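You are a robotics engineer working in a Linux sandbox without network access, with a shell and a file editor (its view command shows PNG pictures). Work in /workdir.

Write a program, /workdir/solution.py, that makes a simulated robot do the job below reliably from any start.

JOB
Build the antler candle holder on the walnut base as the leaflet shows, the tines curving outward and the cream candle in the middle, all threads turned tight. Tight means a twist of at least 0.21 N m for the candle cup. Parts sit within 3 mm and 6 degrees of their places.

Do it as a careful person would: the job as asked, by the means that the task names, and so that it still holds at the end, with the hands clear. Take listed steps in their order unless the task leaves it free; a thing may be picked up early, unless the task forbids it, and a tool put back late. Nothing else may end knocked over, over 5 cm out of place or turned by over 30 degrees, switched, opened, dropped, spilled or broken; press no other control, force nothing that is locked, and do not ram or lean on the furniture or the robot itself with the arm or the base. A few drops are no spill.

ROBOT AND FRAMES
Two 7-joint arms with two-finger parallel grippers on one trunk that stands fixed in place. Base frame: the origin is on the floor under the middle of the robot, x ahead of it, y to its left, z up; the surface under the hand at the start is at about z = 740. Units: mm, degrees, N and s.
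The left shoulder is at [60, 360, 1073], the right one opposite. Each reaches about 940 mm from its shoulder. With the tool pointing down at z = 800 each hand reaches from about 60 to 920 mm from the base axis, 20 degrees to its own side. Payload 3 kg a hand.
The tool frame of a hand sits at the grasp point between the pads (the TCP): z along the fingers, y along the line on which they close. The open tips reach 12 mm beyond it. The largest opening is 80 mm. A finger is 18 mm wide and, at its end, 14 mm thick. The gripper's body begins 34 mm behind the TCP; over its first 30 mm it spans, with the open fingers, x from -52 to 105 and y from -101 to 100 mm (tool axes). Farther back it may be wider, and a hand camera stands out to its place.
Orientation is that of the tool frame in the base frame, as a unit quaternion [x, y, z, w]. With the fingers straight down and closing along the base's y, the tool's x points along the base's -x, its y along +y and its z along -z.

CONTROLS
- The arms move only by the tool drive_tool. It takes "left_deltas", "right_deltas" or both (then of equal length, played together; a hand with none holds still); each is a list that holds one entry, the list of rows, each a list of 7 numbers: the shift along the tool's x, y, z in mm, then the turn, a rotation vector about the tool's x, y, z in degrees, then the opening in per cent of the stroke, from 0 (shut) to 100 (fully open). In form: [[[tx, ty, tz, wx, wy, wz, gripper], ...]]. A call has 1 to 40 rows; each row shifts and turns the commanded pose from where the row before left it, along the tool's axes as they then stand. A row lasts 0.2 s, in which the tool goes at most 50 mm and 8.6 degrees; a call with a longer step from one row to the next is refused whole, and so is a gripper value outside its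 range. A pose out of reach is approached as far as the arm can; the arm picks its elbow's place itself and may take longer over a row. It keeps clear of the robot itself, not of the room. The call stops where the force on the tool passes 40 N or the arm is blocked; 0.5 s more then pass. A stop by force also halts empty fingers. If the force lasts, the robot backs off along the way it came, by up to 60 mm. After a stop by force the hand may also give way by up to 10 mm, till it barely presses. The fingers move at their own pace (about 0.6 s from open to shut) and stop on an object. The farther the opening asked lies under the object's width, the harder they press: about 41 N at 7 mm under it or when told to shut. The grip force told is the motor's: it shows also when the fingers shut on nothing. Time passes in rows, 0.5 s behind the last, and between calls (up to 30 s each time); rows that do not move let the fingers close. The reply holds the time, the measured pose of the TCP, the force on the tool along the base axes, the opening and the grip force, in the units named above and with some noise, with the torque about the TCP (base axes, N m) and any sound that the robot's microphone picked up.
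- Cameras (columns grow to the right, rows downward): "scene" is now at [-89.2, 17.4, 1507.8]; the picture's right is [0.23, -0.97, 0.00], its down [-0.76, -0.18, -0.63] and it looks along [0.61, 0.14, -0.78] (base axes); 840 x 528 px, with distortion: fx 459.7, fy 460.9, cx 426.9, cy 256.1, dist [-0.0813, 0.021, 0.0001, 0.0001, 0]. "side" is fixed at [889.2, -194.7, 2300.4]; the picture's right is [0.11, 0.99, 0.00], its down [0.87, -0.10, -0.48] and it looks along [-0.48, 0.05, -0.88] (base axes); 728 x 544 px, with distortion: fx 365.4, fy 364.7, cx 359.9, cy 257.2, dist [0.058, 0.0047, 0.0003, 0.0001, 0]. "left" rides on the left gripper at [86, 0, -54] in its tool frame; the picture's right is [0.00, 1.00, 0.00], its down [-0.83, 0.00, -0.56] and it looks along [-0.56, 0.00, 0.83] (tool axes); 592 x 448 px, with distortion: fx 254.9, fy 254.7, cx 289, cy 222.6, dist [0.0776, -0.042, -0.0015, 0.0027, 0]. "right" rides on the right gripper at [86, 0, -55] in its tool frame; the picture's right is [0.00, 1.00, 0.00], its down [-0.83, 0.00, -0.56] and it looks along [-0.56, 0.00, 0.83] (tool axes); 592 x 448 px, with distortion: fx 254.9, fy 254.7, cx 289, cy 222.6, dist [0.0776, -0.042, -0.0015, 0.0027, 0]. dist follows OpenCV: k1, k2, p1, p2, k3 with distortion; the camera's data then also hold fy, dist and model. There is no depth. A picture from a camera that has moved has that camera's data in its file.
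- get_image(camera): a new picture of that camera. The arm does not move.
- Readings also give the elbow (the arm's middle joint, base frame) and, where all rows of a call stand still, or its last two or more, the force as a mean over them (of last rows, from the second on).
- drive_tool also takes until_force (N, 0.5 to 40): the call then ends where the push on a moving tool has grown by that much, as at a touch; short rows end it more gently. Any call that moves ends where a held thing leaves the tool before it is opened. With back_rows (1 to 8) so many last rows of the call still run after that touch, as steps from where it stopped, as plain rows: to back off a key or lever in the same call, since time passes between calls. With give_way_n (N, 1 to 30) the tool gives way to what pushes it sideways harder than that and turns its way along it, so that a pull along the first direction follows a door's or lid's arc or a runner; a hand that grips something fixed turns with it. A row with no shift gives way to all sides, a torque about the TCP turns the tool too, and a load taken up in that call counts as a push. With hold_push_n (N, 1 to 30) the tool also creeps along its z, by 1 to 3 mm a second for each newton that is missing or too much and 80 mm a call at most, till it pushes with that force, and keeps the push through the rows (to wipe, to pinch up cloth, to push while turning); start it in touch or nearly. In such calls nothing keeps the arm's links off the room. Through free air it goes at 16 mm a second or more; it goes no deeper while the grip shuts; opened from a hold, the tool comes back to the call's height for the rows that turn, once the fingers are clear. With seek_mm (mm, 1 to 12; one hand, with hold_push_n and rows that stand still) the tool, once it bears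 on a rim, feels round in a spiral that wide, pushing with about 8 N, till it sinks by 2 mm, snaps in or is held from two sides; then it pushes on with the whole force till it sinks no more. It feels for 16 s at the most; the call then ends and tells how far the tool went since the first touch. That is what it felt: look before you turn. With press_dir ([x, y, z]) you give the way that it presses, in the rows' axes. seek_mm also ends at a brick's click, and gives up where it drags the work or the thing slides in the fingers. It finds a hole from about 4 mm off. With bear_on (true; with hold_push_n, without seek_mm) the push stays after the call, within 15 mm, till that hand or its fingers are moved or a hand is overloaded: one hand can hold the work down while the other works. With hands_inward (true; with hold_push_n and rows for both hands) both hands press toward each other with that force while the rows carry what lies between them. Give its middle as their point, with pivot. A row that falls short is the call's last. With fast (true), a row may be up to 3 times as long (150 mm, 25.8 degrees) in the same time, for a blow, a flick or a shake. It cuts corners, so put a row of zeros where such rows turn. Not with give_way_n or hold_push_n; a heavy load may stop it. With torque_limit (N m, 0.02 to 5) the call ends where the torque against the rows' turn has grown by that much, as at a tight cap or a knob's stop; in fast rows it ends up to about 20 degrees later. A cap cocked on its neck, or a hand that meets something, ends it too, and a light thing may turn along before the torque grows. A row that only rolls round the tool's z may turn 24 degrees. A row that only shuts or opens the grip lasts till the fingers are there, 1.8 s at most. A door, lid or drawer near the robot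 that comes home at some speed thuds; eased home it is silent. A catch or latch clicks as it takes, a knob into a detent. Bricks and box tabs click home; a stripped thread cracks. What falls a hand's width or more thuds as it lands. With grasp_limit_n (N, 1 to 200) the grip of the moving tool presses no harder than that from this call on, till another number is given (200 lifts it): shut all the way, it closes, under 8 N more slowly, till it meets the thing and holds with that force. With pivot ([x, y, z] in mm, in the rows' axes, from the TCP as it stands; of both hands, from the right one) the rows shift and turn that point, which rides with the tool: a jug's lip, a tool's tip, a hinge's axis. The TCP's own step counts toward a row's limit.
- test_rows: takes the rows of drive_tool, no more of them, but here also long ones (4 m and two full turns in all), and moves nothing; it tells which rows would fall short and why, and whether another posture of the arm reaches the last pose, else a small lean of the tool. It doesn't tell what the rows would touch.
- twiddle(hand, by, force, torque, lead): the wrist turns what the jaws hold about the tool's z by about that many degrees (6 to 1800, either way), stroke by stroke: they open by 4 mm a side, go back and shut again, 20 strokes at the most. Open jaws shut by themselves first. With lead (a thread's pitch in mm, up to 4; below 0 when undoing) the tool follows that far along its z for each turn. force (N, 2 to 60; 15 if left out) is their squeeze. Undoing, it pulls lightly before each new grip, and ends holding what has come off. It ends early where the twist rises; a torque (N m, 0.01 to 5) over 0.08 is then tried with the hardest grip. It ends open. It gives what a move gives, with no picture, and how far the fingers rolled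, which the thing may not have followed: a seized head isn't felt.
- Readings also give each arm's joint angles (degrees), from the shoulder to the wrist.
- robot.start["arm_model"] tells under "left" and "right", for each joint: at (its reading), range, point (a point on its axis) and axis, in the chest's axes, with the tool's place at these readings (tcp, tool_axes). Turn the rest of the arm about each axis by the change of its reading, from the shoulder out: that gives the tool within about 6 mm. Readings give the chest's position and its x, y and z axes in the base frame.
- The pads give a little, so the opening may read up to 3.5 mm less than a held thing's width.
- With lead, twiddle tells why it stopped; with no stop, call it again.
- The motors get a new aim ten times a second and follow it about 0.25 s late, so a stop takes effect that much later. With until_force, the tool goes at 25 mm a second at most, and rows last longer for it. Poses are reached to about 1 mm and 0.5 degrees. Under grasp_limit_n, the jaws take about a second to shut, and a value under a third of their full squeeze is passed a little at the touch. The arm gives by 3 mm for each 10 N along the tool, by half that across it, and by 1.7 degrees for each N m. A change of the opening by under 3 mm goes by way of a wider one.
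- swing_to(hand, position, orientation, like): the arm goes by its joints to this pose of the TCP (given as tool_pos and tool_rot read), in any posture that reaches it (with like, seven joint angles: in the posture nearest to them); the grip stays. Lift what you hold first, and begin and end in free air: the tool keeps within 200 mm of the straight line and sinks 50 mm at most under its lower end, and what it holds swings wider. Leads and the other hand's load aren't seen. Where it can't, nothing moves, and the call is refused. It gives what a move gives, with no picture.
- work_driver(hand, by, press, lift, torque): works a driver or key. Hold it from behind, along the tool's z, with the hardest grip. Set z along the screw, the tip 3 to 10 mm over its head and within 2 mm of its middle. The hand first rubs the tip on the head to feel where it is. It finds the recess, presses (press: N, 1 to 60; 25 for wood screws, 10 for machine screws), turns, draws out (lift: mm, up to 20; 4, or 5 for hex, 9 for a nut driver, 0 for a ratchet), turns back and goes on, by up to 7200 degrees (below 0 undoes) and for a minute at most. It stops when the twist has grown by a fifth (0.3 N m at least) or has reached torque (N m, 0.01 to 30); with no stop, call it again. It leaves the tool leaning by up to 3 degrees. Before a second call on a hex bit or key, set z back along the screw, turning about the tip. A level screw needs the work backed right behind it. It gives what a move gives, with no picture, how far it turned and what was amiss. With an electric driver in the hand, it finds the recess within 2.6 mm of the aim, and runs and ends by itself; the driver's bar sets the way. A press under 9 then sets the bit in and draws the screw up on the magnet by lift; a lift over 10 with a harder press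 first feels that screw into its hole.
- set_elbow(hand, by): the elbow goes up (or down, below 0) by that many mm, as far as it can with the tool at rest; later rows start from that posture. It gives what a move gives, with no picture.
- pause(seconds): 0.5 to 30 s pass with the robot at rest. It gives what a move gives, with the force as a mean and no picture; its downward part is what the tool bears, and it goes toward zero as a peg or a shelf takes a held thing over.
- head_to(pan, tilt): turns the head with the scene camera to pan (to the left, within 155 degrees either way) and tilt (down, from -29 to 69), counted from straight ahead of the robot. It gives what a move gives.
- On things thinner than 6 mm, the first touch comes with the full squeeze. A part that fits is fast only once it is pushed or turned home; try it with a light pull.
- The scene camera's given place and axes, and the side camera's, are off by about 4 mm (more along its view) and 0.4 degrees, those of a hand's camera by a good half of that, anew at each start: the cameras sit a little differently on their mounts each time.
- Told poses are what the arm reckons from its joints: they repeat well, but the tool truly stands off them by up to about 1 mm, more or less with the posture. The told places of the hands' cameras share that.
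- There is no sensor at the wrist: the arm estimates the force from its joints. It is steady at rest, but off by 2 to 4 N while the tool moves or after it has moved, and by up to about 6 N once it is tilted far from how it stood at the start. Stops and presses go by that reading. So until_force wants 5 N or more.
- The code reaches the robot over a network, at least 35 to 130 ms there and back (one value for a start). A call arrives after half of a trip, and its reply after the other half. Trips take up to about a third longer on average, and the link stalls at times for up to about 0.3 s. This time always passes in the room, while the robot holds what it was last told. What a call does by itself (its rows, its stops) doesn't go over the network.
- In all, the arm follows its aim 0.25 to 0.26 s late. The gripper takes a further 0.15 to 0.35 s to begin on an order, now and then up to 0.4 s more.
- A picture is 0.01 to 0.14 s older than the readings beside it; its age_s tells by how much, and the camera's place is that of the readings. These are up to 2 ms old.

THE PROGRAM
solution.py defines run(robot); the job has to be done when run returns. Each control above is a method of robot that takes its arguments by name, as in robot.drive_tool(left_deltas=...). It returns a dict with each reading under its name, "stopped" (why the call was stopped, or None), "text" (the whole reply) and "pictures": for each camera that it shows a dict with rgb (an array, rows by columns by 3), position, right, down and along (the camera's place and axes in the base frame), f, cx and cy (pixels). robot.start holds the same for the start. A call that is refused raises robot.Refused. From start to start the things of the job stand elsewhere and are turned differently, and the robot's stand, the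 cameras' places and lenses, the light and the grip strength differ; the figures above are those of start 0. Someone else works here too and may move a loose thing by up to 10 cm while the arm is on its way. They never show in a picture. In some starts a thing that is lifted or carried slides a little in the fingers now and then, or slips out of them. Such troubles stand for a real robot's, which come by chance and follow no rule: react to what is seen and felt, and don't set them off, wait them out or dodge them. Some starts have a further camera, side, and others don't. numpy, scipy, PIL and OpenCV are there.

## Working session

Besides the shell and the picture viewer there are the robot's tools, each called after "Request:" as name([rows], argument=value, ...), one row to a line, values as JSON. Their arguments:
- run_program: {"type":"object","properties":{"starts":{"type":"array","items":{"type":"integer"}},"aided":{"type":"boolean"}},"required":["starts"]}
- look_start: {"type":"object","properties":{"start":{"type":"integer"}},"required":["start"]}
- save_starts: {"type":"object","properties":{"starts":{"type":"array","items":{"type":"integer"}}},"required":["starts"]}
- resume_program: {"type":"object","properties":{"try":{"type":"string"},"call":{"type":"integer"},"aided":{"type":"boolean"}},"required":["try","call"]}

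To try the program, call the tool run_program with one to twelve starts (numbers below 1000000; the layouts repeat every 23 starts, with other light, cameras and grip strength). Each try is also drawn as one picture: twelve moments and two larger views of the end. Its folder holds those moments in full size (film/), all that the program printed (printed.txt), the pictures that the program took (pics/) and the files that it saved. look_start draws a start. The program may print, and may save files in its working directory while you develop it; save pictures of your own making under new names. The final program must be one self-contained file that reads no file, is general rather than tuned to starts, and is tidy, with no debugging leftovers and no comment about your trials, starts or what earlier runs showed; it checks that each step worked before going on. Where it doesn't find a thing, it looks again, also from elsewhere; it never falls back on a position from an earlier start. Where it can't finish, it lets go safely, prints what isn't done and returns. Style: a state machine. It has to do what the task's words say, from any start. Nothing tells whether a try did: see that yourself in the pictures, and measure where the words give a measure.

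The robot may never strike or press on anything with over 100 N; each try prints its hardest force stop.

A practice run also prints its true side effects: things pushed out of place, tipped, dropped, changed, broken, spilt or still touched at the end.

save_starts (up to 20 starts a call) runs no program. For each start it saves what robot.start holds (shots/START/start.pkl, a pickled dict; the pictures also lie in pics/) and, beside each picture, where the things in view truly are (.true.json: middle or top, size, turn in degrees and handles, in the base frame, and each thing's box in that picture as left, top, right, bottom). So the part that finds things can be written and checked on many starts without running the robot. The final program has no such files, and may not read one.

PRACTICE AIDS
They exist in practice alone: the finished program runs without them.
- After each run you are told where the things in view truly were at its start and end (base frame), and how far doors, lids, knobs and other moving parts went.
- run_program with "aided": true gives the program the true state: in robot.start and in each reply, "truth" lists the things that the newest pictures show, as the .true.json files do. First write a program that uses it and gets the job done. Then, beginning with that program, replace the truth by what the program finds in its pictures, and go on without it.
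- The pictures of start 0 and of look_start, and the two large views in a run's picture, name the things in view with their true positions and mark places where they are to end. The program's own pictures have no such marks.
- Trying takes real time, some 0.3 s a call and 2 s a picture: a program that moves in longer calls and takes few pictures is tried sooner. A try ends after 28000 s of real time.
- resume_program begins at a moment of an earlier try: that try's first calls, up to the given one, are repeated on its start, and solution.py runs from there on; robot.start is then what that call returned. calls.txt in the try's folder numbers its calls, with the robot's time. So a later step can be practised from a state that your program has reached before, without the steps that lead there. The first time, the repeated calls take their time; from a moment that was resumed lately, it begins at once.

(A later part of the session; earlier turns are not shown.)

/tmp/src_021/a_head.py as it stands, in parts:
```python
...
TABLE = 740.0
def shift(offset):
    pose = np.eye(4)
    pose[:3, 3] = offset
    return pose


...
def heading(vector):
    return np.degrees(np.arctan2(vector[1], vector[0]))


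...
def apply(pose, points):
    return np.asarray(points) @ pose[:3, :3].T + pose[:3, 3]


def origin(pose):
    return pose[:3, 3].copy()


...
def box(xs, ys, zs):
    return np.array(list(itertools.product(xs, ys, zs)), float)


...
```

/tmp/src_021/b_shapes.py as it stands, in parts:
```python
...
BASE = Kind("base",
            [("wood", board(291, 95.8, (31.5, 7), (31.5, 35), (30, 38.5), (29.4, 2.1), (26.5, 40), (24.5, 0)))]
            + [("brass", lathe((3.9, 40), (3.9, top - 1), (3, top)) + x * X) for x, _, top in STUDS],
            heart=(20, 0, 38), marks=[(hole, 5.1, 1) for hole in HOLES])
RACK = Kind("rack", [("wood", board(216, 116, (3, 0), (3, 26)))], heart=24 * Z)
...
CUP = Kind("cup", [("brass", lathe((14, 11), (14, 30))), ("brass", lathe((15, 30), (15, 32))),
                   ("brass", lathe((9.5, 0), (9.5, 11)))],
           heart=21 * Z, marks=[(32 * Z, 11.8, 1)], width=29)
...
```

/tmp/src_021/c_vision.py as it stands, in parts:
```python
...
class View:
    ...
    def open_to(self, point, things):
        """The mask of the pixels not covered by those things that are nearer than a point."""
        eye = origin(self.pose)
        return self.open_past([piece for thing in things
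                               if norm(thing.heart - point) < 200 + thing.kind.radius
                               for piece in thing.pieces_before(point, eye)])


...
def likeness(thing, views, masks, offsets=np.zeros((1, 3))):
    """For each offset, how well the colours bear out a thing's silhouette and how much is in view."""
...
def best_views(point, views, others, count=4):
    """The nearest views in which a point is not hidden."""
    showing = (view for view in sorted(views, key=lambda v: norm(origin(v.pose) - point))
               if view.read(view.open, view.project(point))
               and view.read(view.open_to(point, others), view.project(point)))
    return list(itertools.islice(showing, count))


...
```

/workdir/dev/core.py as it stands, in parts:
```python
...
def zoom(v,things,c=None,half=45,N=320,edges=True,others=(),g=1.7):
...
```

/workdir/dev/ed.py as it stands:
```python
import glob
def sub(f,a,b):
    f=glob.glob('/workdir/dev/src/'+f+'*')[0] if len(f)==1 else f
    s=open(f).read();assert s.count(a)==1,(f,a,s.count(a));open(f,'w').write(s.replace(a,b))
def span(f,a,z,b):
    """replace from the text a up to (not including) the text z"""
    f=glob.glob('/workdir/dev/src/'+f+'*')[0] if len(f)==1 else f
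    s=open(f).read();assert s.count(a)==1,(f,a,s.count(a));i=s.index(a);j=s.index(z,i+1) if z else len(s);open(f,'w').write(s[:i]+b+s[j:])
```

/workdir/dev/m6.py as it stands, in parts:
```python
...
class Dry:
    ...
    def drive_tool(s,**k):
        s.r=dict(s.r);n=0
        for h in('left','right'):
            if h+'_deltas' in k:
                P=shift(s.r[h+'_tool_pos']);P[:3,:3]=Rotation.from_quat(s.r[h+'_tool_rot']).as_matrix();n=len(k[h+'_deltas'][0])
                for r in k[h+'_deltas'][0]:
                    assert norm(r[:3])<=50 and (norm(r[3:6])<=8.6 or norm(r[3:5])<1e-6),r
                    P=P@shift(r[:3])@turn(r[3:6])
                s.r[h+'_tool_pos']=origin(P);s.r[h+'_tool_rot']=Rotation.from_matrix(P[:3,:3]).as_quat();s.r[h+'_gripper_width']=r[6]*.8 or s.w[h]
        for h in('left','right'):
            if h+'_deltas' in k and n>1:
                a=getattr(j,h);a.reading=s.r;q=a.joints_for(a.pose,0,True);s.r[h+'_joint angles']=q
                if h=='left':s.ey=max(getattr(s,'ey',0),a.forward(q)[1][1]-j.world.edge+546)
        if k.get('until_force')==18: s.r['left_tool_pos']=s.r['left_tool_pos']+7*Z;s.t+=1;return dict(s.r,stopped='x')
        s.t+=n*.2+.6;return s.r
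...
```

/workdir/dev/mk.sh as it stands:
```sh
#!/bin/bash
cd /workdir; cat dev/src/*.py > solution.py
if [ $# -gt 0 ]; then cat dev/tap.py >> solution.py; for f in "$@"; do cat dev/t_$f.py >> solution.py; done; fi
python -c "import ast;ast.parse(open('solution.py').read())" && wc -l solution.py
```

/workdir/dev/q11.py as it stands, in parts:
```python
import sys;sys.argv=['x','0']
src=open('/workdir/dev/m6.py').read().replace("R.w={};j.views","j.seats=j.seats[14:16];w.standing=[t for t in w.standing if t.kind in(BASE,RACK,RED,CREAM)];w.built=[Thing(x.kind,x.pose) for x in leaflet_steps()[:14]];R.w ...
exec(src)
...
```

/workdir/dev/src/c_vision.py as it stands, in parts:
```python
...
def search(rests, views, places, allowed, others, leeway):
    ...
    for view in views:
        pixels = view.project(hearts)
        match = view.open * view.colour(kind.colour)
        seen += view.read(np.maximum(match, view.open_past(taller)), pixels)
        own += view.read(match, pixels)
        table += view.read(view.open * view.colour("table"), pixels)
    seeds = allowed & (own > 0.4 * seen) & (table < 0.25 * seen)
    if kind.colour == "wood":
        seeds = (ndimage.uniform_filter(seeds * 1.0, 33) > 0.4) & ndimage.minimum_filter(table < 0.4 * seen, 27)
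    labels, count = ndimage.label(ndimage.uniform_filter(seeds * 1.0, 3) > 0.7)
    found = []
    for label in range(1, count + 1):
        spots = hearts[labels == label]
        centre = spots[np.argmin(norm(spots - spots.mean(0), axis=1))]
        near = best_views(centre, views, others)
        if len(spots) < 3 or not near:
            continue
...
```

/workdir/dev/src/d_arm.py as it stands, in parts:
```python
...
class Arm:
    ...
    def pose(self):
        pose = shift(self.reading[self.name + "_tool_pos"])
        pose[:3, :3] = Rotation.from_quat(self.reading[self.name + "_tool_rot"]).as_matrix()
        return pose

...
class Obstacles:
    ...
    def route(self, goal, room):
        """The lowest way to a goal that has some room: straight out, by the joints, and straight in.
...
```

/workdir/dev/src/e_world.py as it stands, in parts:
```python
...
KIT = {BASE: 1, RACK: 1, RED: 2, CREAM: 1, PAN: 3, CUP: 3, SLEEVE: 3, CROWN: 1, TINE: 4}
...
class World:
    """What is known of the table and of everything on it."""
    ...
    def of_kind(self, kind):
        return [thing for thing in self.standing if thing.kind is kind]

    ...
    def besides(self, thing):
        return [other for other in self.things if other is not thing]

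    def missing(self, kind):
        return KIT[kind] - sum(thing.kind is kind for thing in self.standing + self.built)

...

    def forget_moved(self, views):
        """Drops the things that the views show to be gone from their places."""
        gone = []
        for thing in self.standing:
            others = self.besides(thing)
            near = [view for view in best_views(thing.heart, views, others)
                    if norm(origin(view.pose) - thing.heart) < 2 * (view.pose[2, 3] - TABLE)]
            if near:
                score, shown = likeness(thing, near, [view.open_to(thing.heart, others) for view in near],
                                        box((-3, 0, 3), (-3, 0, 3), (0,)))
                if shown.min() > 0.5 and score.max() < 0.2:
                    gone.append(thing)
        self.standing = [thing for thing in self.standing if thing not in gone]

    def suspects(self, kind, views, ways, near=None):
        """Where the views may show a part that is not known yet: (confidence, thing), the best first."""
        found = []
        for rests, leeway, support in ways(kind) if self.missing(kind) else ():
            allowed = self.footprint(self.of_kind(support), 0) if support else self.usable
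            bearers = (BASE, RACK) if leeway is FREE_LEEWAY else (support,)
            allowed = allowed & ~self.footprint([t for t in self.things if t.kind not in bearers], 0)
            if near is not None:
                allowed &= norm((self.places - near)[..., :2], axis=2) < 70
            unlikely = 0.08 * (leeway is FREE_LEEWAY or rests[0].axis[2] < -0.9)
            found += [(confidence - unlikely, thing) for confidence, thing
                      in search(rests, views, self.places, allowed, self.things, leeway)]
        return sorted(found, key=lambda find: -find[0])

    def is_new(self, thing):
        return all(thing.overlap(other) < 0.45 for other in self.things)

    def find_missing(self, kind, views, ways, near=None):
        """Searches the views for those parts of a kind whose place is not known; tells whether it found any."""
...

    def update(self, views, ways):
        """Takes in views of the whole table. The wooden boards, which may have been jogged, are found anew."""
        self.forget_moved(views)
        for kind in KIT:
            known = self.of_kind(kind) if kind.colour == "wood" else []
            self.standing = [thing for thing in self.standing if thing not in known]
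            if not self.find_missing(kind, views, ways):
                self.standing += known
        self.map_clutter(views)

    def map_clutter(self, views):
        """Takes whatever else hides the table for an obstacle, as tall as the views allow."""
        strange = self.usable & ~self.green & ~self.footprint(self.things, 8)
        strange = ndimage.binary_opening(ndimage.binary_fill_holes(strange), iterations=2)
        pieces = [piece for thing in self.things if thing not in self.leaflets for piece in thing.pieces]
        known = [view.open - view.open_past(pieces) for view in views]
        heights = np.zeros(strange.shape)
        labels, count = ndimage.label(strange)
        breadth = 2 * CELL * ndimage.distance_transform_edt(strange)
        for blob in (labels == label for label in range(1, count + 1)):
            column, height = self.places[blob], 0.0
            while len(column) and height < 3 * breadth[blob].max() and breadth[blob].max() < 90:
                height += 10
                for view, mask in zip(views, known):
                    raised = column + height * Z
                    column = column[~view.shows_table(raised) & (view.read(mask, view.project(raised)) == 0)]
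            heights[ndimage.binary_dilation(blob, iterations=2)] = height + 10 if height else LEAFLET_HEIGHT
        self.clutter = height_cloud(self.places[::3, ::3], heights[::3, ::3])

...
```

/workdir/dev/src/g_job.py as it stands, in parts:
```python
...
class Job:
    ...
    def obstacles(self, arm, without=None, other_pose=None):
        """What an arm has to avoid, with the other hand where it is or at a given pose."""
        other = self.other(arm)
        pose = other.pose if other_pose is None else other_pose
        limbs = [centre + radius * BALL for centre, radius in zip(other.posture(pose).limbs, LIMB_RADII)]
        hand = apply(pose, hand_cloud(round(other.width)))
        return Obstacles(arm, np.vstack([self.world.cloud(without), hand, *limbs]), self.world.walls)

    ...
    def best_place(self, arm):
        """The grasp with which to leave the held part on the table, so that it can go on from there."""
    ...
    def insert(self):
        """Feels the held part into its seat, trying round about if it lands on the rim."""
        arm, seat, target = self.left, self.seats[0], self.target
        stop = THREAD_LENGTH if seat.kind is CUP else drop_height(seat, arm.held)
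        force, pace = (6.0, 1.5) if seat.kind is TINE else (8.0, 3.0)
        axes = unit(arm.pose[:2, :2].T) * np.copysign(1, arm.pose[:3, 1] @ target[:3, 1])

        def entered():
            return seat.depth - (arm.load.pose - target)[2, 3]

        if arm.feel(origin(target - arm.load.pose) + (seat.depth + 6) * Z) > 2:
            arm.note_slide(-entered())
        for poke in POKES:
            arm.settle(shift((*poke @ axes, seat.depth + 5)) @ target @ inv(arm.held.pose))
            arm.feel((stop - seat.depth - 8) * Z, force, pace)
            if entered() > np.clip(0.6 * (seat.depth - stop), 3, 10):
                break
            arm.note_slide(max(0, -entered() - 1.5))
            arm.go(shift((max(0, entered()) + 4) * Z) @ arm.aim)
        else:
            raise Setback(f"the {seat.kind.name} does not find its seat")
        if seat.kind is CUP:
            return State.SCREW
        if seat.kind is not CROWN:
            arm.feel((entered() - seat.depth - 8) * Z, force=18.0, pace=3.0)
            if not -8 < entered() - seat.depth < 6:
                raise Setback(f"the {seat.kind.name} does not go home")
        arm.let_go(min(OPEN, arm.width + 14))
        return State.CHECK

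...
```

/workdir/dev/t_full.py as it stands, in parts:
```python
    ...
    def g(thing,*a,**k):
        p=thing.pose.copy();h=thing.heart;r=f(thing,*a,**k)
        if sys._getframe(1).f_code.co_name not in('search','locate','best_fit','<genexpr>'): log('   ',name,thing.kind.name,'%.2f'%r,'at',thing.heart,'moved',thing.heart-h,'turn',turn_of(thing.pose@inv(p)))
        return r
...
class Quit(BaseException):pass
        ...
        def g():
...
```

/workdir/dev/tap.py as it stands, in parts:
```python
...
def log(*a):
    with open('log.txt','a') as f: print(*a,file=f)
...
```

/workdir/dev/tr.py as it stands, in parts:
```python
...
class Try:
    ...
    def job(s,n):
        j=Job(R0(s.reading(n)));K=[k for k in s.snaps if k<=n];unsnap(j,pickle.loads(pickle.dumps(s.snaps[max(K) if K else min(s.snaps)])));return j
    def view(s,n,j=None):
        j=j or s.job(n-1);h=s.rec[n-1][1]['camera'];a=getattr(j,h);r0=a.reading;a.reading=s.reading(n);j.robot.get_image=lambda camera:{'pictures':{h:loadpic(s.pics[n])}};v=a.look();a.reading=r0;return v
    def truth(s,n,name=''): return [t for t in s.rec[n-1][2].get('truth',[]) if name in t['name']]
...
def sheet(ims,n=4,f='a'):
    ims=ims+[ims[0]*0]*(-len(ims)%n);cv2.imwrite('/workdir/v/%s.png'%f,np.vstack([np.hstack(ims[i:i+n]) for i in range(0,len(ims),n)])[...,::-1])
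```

```bash
cd /workdir/dev; python - <<'E'
from ed import *
sub('g','if not -8 < entered() - seat.depth < 6:','if not -min(8, 0.45 * seat.depth) < entered() - seat.depth < 6:')
sub('/workdir/dev/m6.py',"+7*Z;s.t+=1","+8*Z;s.t+=1")
sub('/workdir/dev/m6.py',"            st=nx\n","            st=nx;j.views=[1]\n")
E
cat > q12.py <<'E'
from tr import *
T=Try('021_start58');j=T.job(304);a=j.left;g=j.best_place(a);ob=j.obstacles(a);goal=shift(50*Z)@g.pose
for room in (18,7):
    t=time.time();r=ob.route(goal,room);print(time.time()-t,r and ([origin(p) for p in r[0]],[origin(p) for p in r[1]],r[2]))
for nm,c in (('60',717),('65',642)):
    T=Try('021_start'+nm);j=T.job(c);w=j.world;V=[T.view(n,j) for n in [k for k in sorted(T.pics) if k>c][:9]]
    t=time.time();w.update(V,fallen_rests);print(time.time()-t,[(t.kind.name,origin(t.pose).round()) for t in w.standing])
E
python q12.py; (python m6.py 12 14 19 8 > /tmp/m6a.txt 2>&1 &) ; python m6.py 11 20 15 1 6 2>&1 | grep -v 'All done'; cat /tmp/m6a.txt
```

```text
1.2397692203521729 ([array([898.8 , 376.15, 823.63]), array([788.8 , 376.15, 923.63]), array([788.8 , 306.15, 923.63])], [array([402.64, -16.38, 923.63]), array([402.64, -16.38, 822.07])], array([  36.86,    7.61,    1.84,  135.68,   58.4 ,   47.35, -126.6 ]))
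2.23884916305542 ([array([898.8 , 376.15, 823.63]), array([818.8 , 376.15, 923.63])], [array([402.64, -16.38, 923.63]), array([402.64, -16.38, 822.07])], array([  36.86,    7.61,    1.84,  135.68,   58.4 ,   47.35, -126.6 ]))
2.5138766765594482 [('red candle', array([787., 506., 740.])), ('cream candle', array([541., 248., 740.])), ('base', array([605.,  50., 740.])), ('rack', array([667., 400., 740.])), ('red candle', array([492., -66., 751.]))]
5.021302938461304 [('red candle', array([680., 556., 745.])), ('cream candle', array([609., 554., 745.])), ('base', array([589., 356., 740.])), ('red candle', array([746., 529., 740.]))]
11 ey 377 sim 684 cpu 51 {'CHOO': 14, 'PICK': 11, 'MOUN': 9} tin:l16o22 tin:l6o25 NUDGEtin:l34g6 tin:l red:l28
20 ey 396 sim 738 cpu 62 {'CHOO': 16, 'PICK': 11, 'SET_': 20} sle:r sle:r15 cup:r54o8 tin:l tin:l15 tin:l12o16 NUDGEtin:l36g5 tin:l13o25
15 ey 417 sim 755 cpu 64 {'CHOO': 31, 'PICK': 9} sle:r NUDGEpan:r29 pan:r tin:r45 tin:l10o8 NUDGEtin:l39g5 tin:l4o23 NUDGEtin:l19g2 tin:l2o22 red:l28
1 ey 408 sim 687 cpu 47 {'CHOO': 16, 'PICK': 8, 'MOUN': 11} cro:r15 NUDGEpan:r30 pan:r15 tin:r15 tin:lo56 tin:l4o40
6 ey 373 sim 745 cpu 82 {'CHOO': 25, 'PICK': 9, 'SET_': 32} cro:r sle:r NUDGEpan:r19 pan:r15 tin:l tin:l7o30 NUDGEtin:r50g3 tin:r15
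All done.
12 ey 402 sim 757 cpu 70 {'CHOO': 26, 'PICK': 12, 'SET_': 16, 'MOUN': 8} cro:r pan:r cup:l38o10g3 tin:l15g6 tin:l2o13 tin:l14o17g2 NUDGEtin:l44g2 NUDGEtin:l40g3 tin:l
All done.
14 ey 399 sim 707 cpu 50 {'CHOO': 12, 'PICK': 11, 'SET_': 10, 'MOUN': 9} cro:r15 tin:l tin:l22o24 NUDGEtin:l29g3 tin:l4o13g6 red:l15
All done.
19 ey 302 sim 702 cpu 163 {'CHOO': 76, 'PICK': 12, 'MOUN': 11, 'SET_': 56} sle:l30 tin:l15 tin:l8o12 NUDGEtin:l29g4 tin:l15 NUDGEtin:l18g2 CLEARred:l CLEARred:l CLEARcre:l NO tine [[819.0, 595.0]]
```

```bash
cd /workdir/dev; cat > q13.py <<'E'
from tr import *
T=Try('021_start65');c=642;j=T.job(c);w=j.world;V=[T.view(n,j) for n in [k for k in sorted(T.pics) if k>c][:9]]
for t in w.standing:
    o=w.besides(t);near=[v for v in best_views(t.heart,V,o) if norm(origin(v.pose)-t.heart)<2*(v.pose[2,3]-TABLE)]
    sc,sh=likeness(t,near,[v.open_to(t.heart,o) for v in near],box((-3,0,3),(-3,0,3),(0,)));print(t.kind.name,origin(t.pose),len(near),sc.max(),sh.min())
R=w.of_kind(RACK)[0]
w.forget_moved(V);print([t.kind.name for t in w.standing])
S=w.suspects(RACK,V,usual_rests)
for c,t in S: print(c,origin(t.pose),heading(t.pose[:3,0]))
sheet([zoom(v,[S[0][1] if S else R],half=150,N=400,edges=False,others=w.things) for v in best_views(R.heart,V,[])],4)
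E
python q13.py
```

```text
base [591.36 357.32 740.  ] 1 0.8252720581857782 0.3841059602649007
rack [677.72 588.07 739.99] 4 0.03852894577506668 3.036764705882353
red candle [679.58 556.43 745.  ] 4 0.24787887450187437 2.8181818181818183
cream candle [609.05 554.36 745.01] 4 0.7024192810058594 2.6923076923076925
['base', 'red candle', 'cream candle']
0.3483366342581295 [641.3  575.5  739.97] 172.55210595725802
0.3476035902606809 [634.58 576.42 739.97] 172.60044010170182
```

View /workdir/v/a.png

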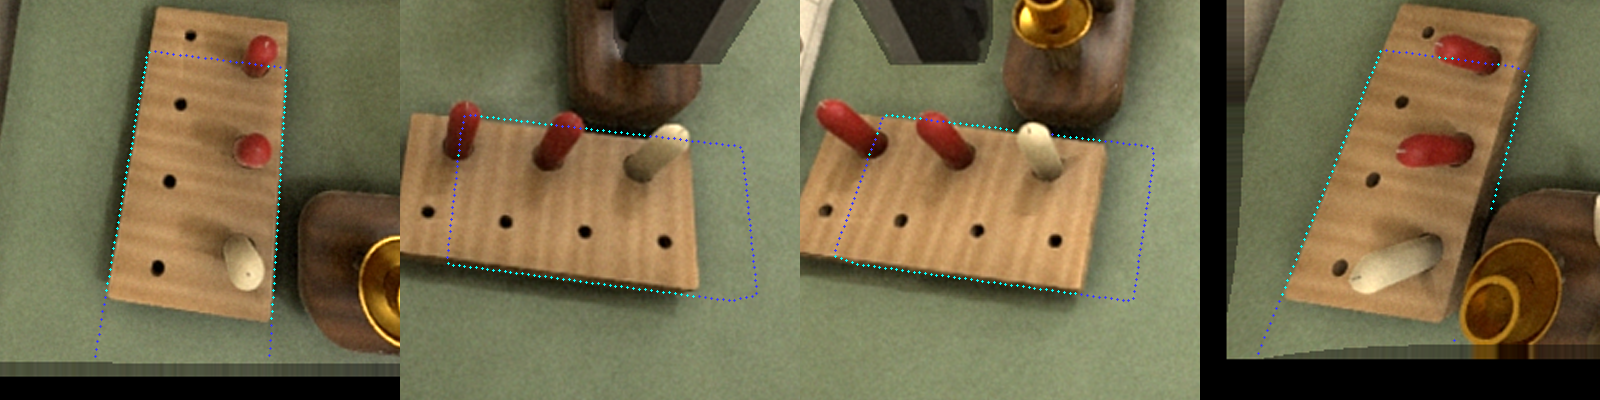

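```bash
cd /workdir/dev; python - <<'E'
from ed import *
sub('c','ndimage.minimum_filter(table < 0.4 * seen, 27)','ndimage.minimum_filter(table <= 0.4 * seen, 27)')
span('e','    def forget_moved(self, views):','    def suspects(','''    def presence(self, thing, views):
        """How well the views bear out that a thing is still in its place; 1 if they don't show it."""
        others = self.besides(thing)
        near = [view for view in best_views(thing.heart, views, others)
                if norm(origin(view.pose) - thing.heart) < 2 * (view.pose[2, 3] - TABLE)]
        if not near:
            return 1.0
        masks = [view.open_to(thing.heart, others) for view in near]
        score, shown = likeness(thing, near, masks, box((-3, 0, 3), (-3, 0, 3), (0,)))
        return score.max() if shown.min() > 0.5 else 1.0

''')
span('e','    def update(self, views, ways):','    def map_clutter(','''    def update(self, views, ways):
        """Takes in views of the whole table. What is doubtful, and the boards, are searched for anew."""
        presence = {thing: self.presence(thing, views) for thing in self.standing}
        self.standing = [thing for thing in self.standing if presence[thing] > 0.2]
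        for kind in KIT:
            doubtful = [thing for thing in self.of_kind(kind) if presence[thing] < 0.4 or kind in (BASE, RACK)]
            self.standing = [thing for thing in self.standing if thing not in doubtful]
            self.find_missing(kind, views, ways)
            self.standing += [thing for thing in doubtful if self.is_new(thing)][:self.missing(kind)]
        self.map_clutter(views)

''')
E
cat > q14.py <<'E'
# replays every later survey of a run through World.update and compares with the truth
from tr import *
for f in sys.argv[1:]:
    T=Try(f)
    for c in [int(l.split()[-3]) for l in open(T.f+'/log.txt') if l.startswith('== survey')][:3]:
        j=T.job(c);w=j.world;N=[k for k in sorted(T.pics) if k>c][:9]
        if len(N)<9:continue
        V=[T.view(n,j) for n in N];old={t.kind:t for t in w.standing};w.update(V,fallen_rests);o=[]
        TR=[t for n in N for t in T.truth(n)]
        for t in w.standing:
            if t.kind is RACK: o.append('rack moved %.0f'%norm(t.heart-old[RACK].heart) if RACK in old else 'rack new');continue
            C=apply(t.pose,(t.kind.corners.min(0)+t.kind.corners.max(0))/2);d=min([norm((x['centre']-C)[:2]) for x in TR if x['name'].endswith(t.kind.name.split()[-1])]+[999])
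            if d>4 and t.kind is not CUP:o.append('%s off %.0f'%(t.kind.name,d))
        print(f,c,o,{k.name:w.missing(k) for k in KIT if w.missing(k)},flush=True)
E
(python q14.py 021_start47 021_start50 021_start52 021_start54 021_start55 > /tmp/q14a.txt 2>&1 &); python q14.py 021_start60 021_start61 021_start64 021_start65 021_start66; sleep 5; cat /tmp/q14a.txt /tmp/m6a.txt | tail -12
```

```text
021_start60 365 ['rack moved 0'] {}
021_start60 533 ['rack moved 0'] {}
021_start60 636 ['rack moved 1'] {}
021_start64 23 ['rack moved 0'] {}
021_start64 576 ['rack moved 3'] {}
021_start65 543 ['rack moved 3'] {}
021_start65 642 ['cream candle off 6', 'base off 6', 'rack moved 17'] {}
021_start65 672 ['cream candle off 6', 'red candle off 4', 'red candle off 7', 'rack new'] {}
021_start66 435 ['base off 6', 'rack moved 0'] {}
021_start66 607 ['red candle off 5', 'red candle off 6', 'rack moved 6'] {}
021_start66 646 ['red candle off 5', 'red candle off 5', 'base off 8', 'rack moved 6'] {}
021_start52 190 ['rack moved 1'] {}
021_start52 508 ['rack moved 0'] {}
021_start55 56 ['tine off 6', 'tine off 5', 'rack moved 4'] {}
021_start55 407 ['tine off 6', 'tine off 5', 'rack moved 3'] {}
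All done.
12 ey 402 sim 757 cpu 70 {'CHOO': 26, 'PICK': 12, 'SET_': 16, 'MOUN': 8} cro:r pan:r cup:l38o10g3 tin:l15g6 tin:l2o13 tin:l14o17g2 NUDGEtin:l44g2 NUDGEtin:l40g3 tin:l
All done.
14 ey 399 sim 707 cpu 50 {'CHOO': 12, 'PICK': 11, 'SET_': 10, 'MOUN': 9} cro:r15 tin:l tin:l22o24 NUDGEtin:l29g3 tin:l4o13g6 red:l15
All done.
19 ey 302 sim 702 cpu 163 {'CHOO': 76, 'PICK': 12, 'MOUN': 11, 'SET_': 56} sle:l30 tin:l15 tin:l8o12 NUDGEtin:l29g4 tin:l15 NUDGEtin:l18g2 CLEARred:l CLEARred:l CLEARcre:l NO tine [[819.0, 595.0]]
All done.
8 ey 398 sim 731 cpu 48 {'CHOO': 10, 'PICK': 8, 'SET_': 15} sle:r15 pan:r pan:r15 tin:r tin:l tin:l16o31 NUDGEtin:l33g2 tin:l4o26
```

```bash
cd /workdir/dev; python - <<'E'
from ed import *
sub('e','or kind in (BASE, RACK)]\n','or kind is RACK]\n')
sub('e','What is doubtful, and the boards, are searched for anew.','What is doubtful, and the light rack, is searched for anew.')
E
./mk.sh full; cp -r src /tmp/src_022
```

```text
2252 solution.py
```

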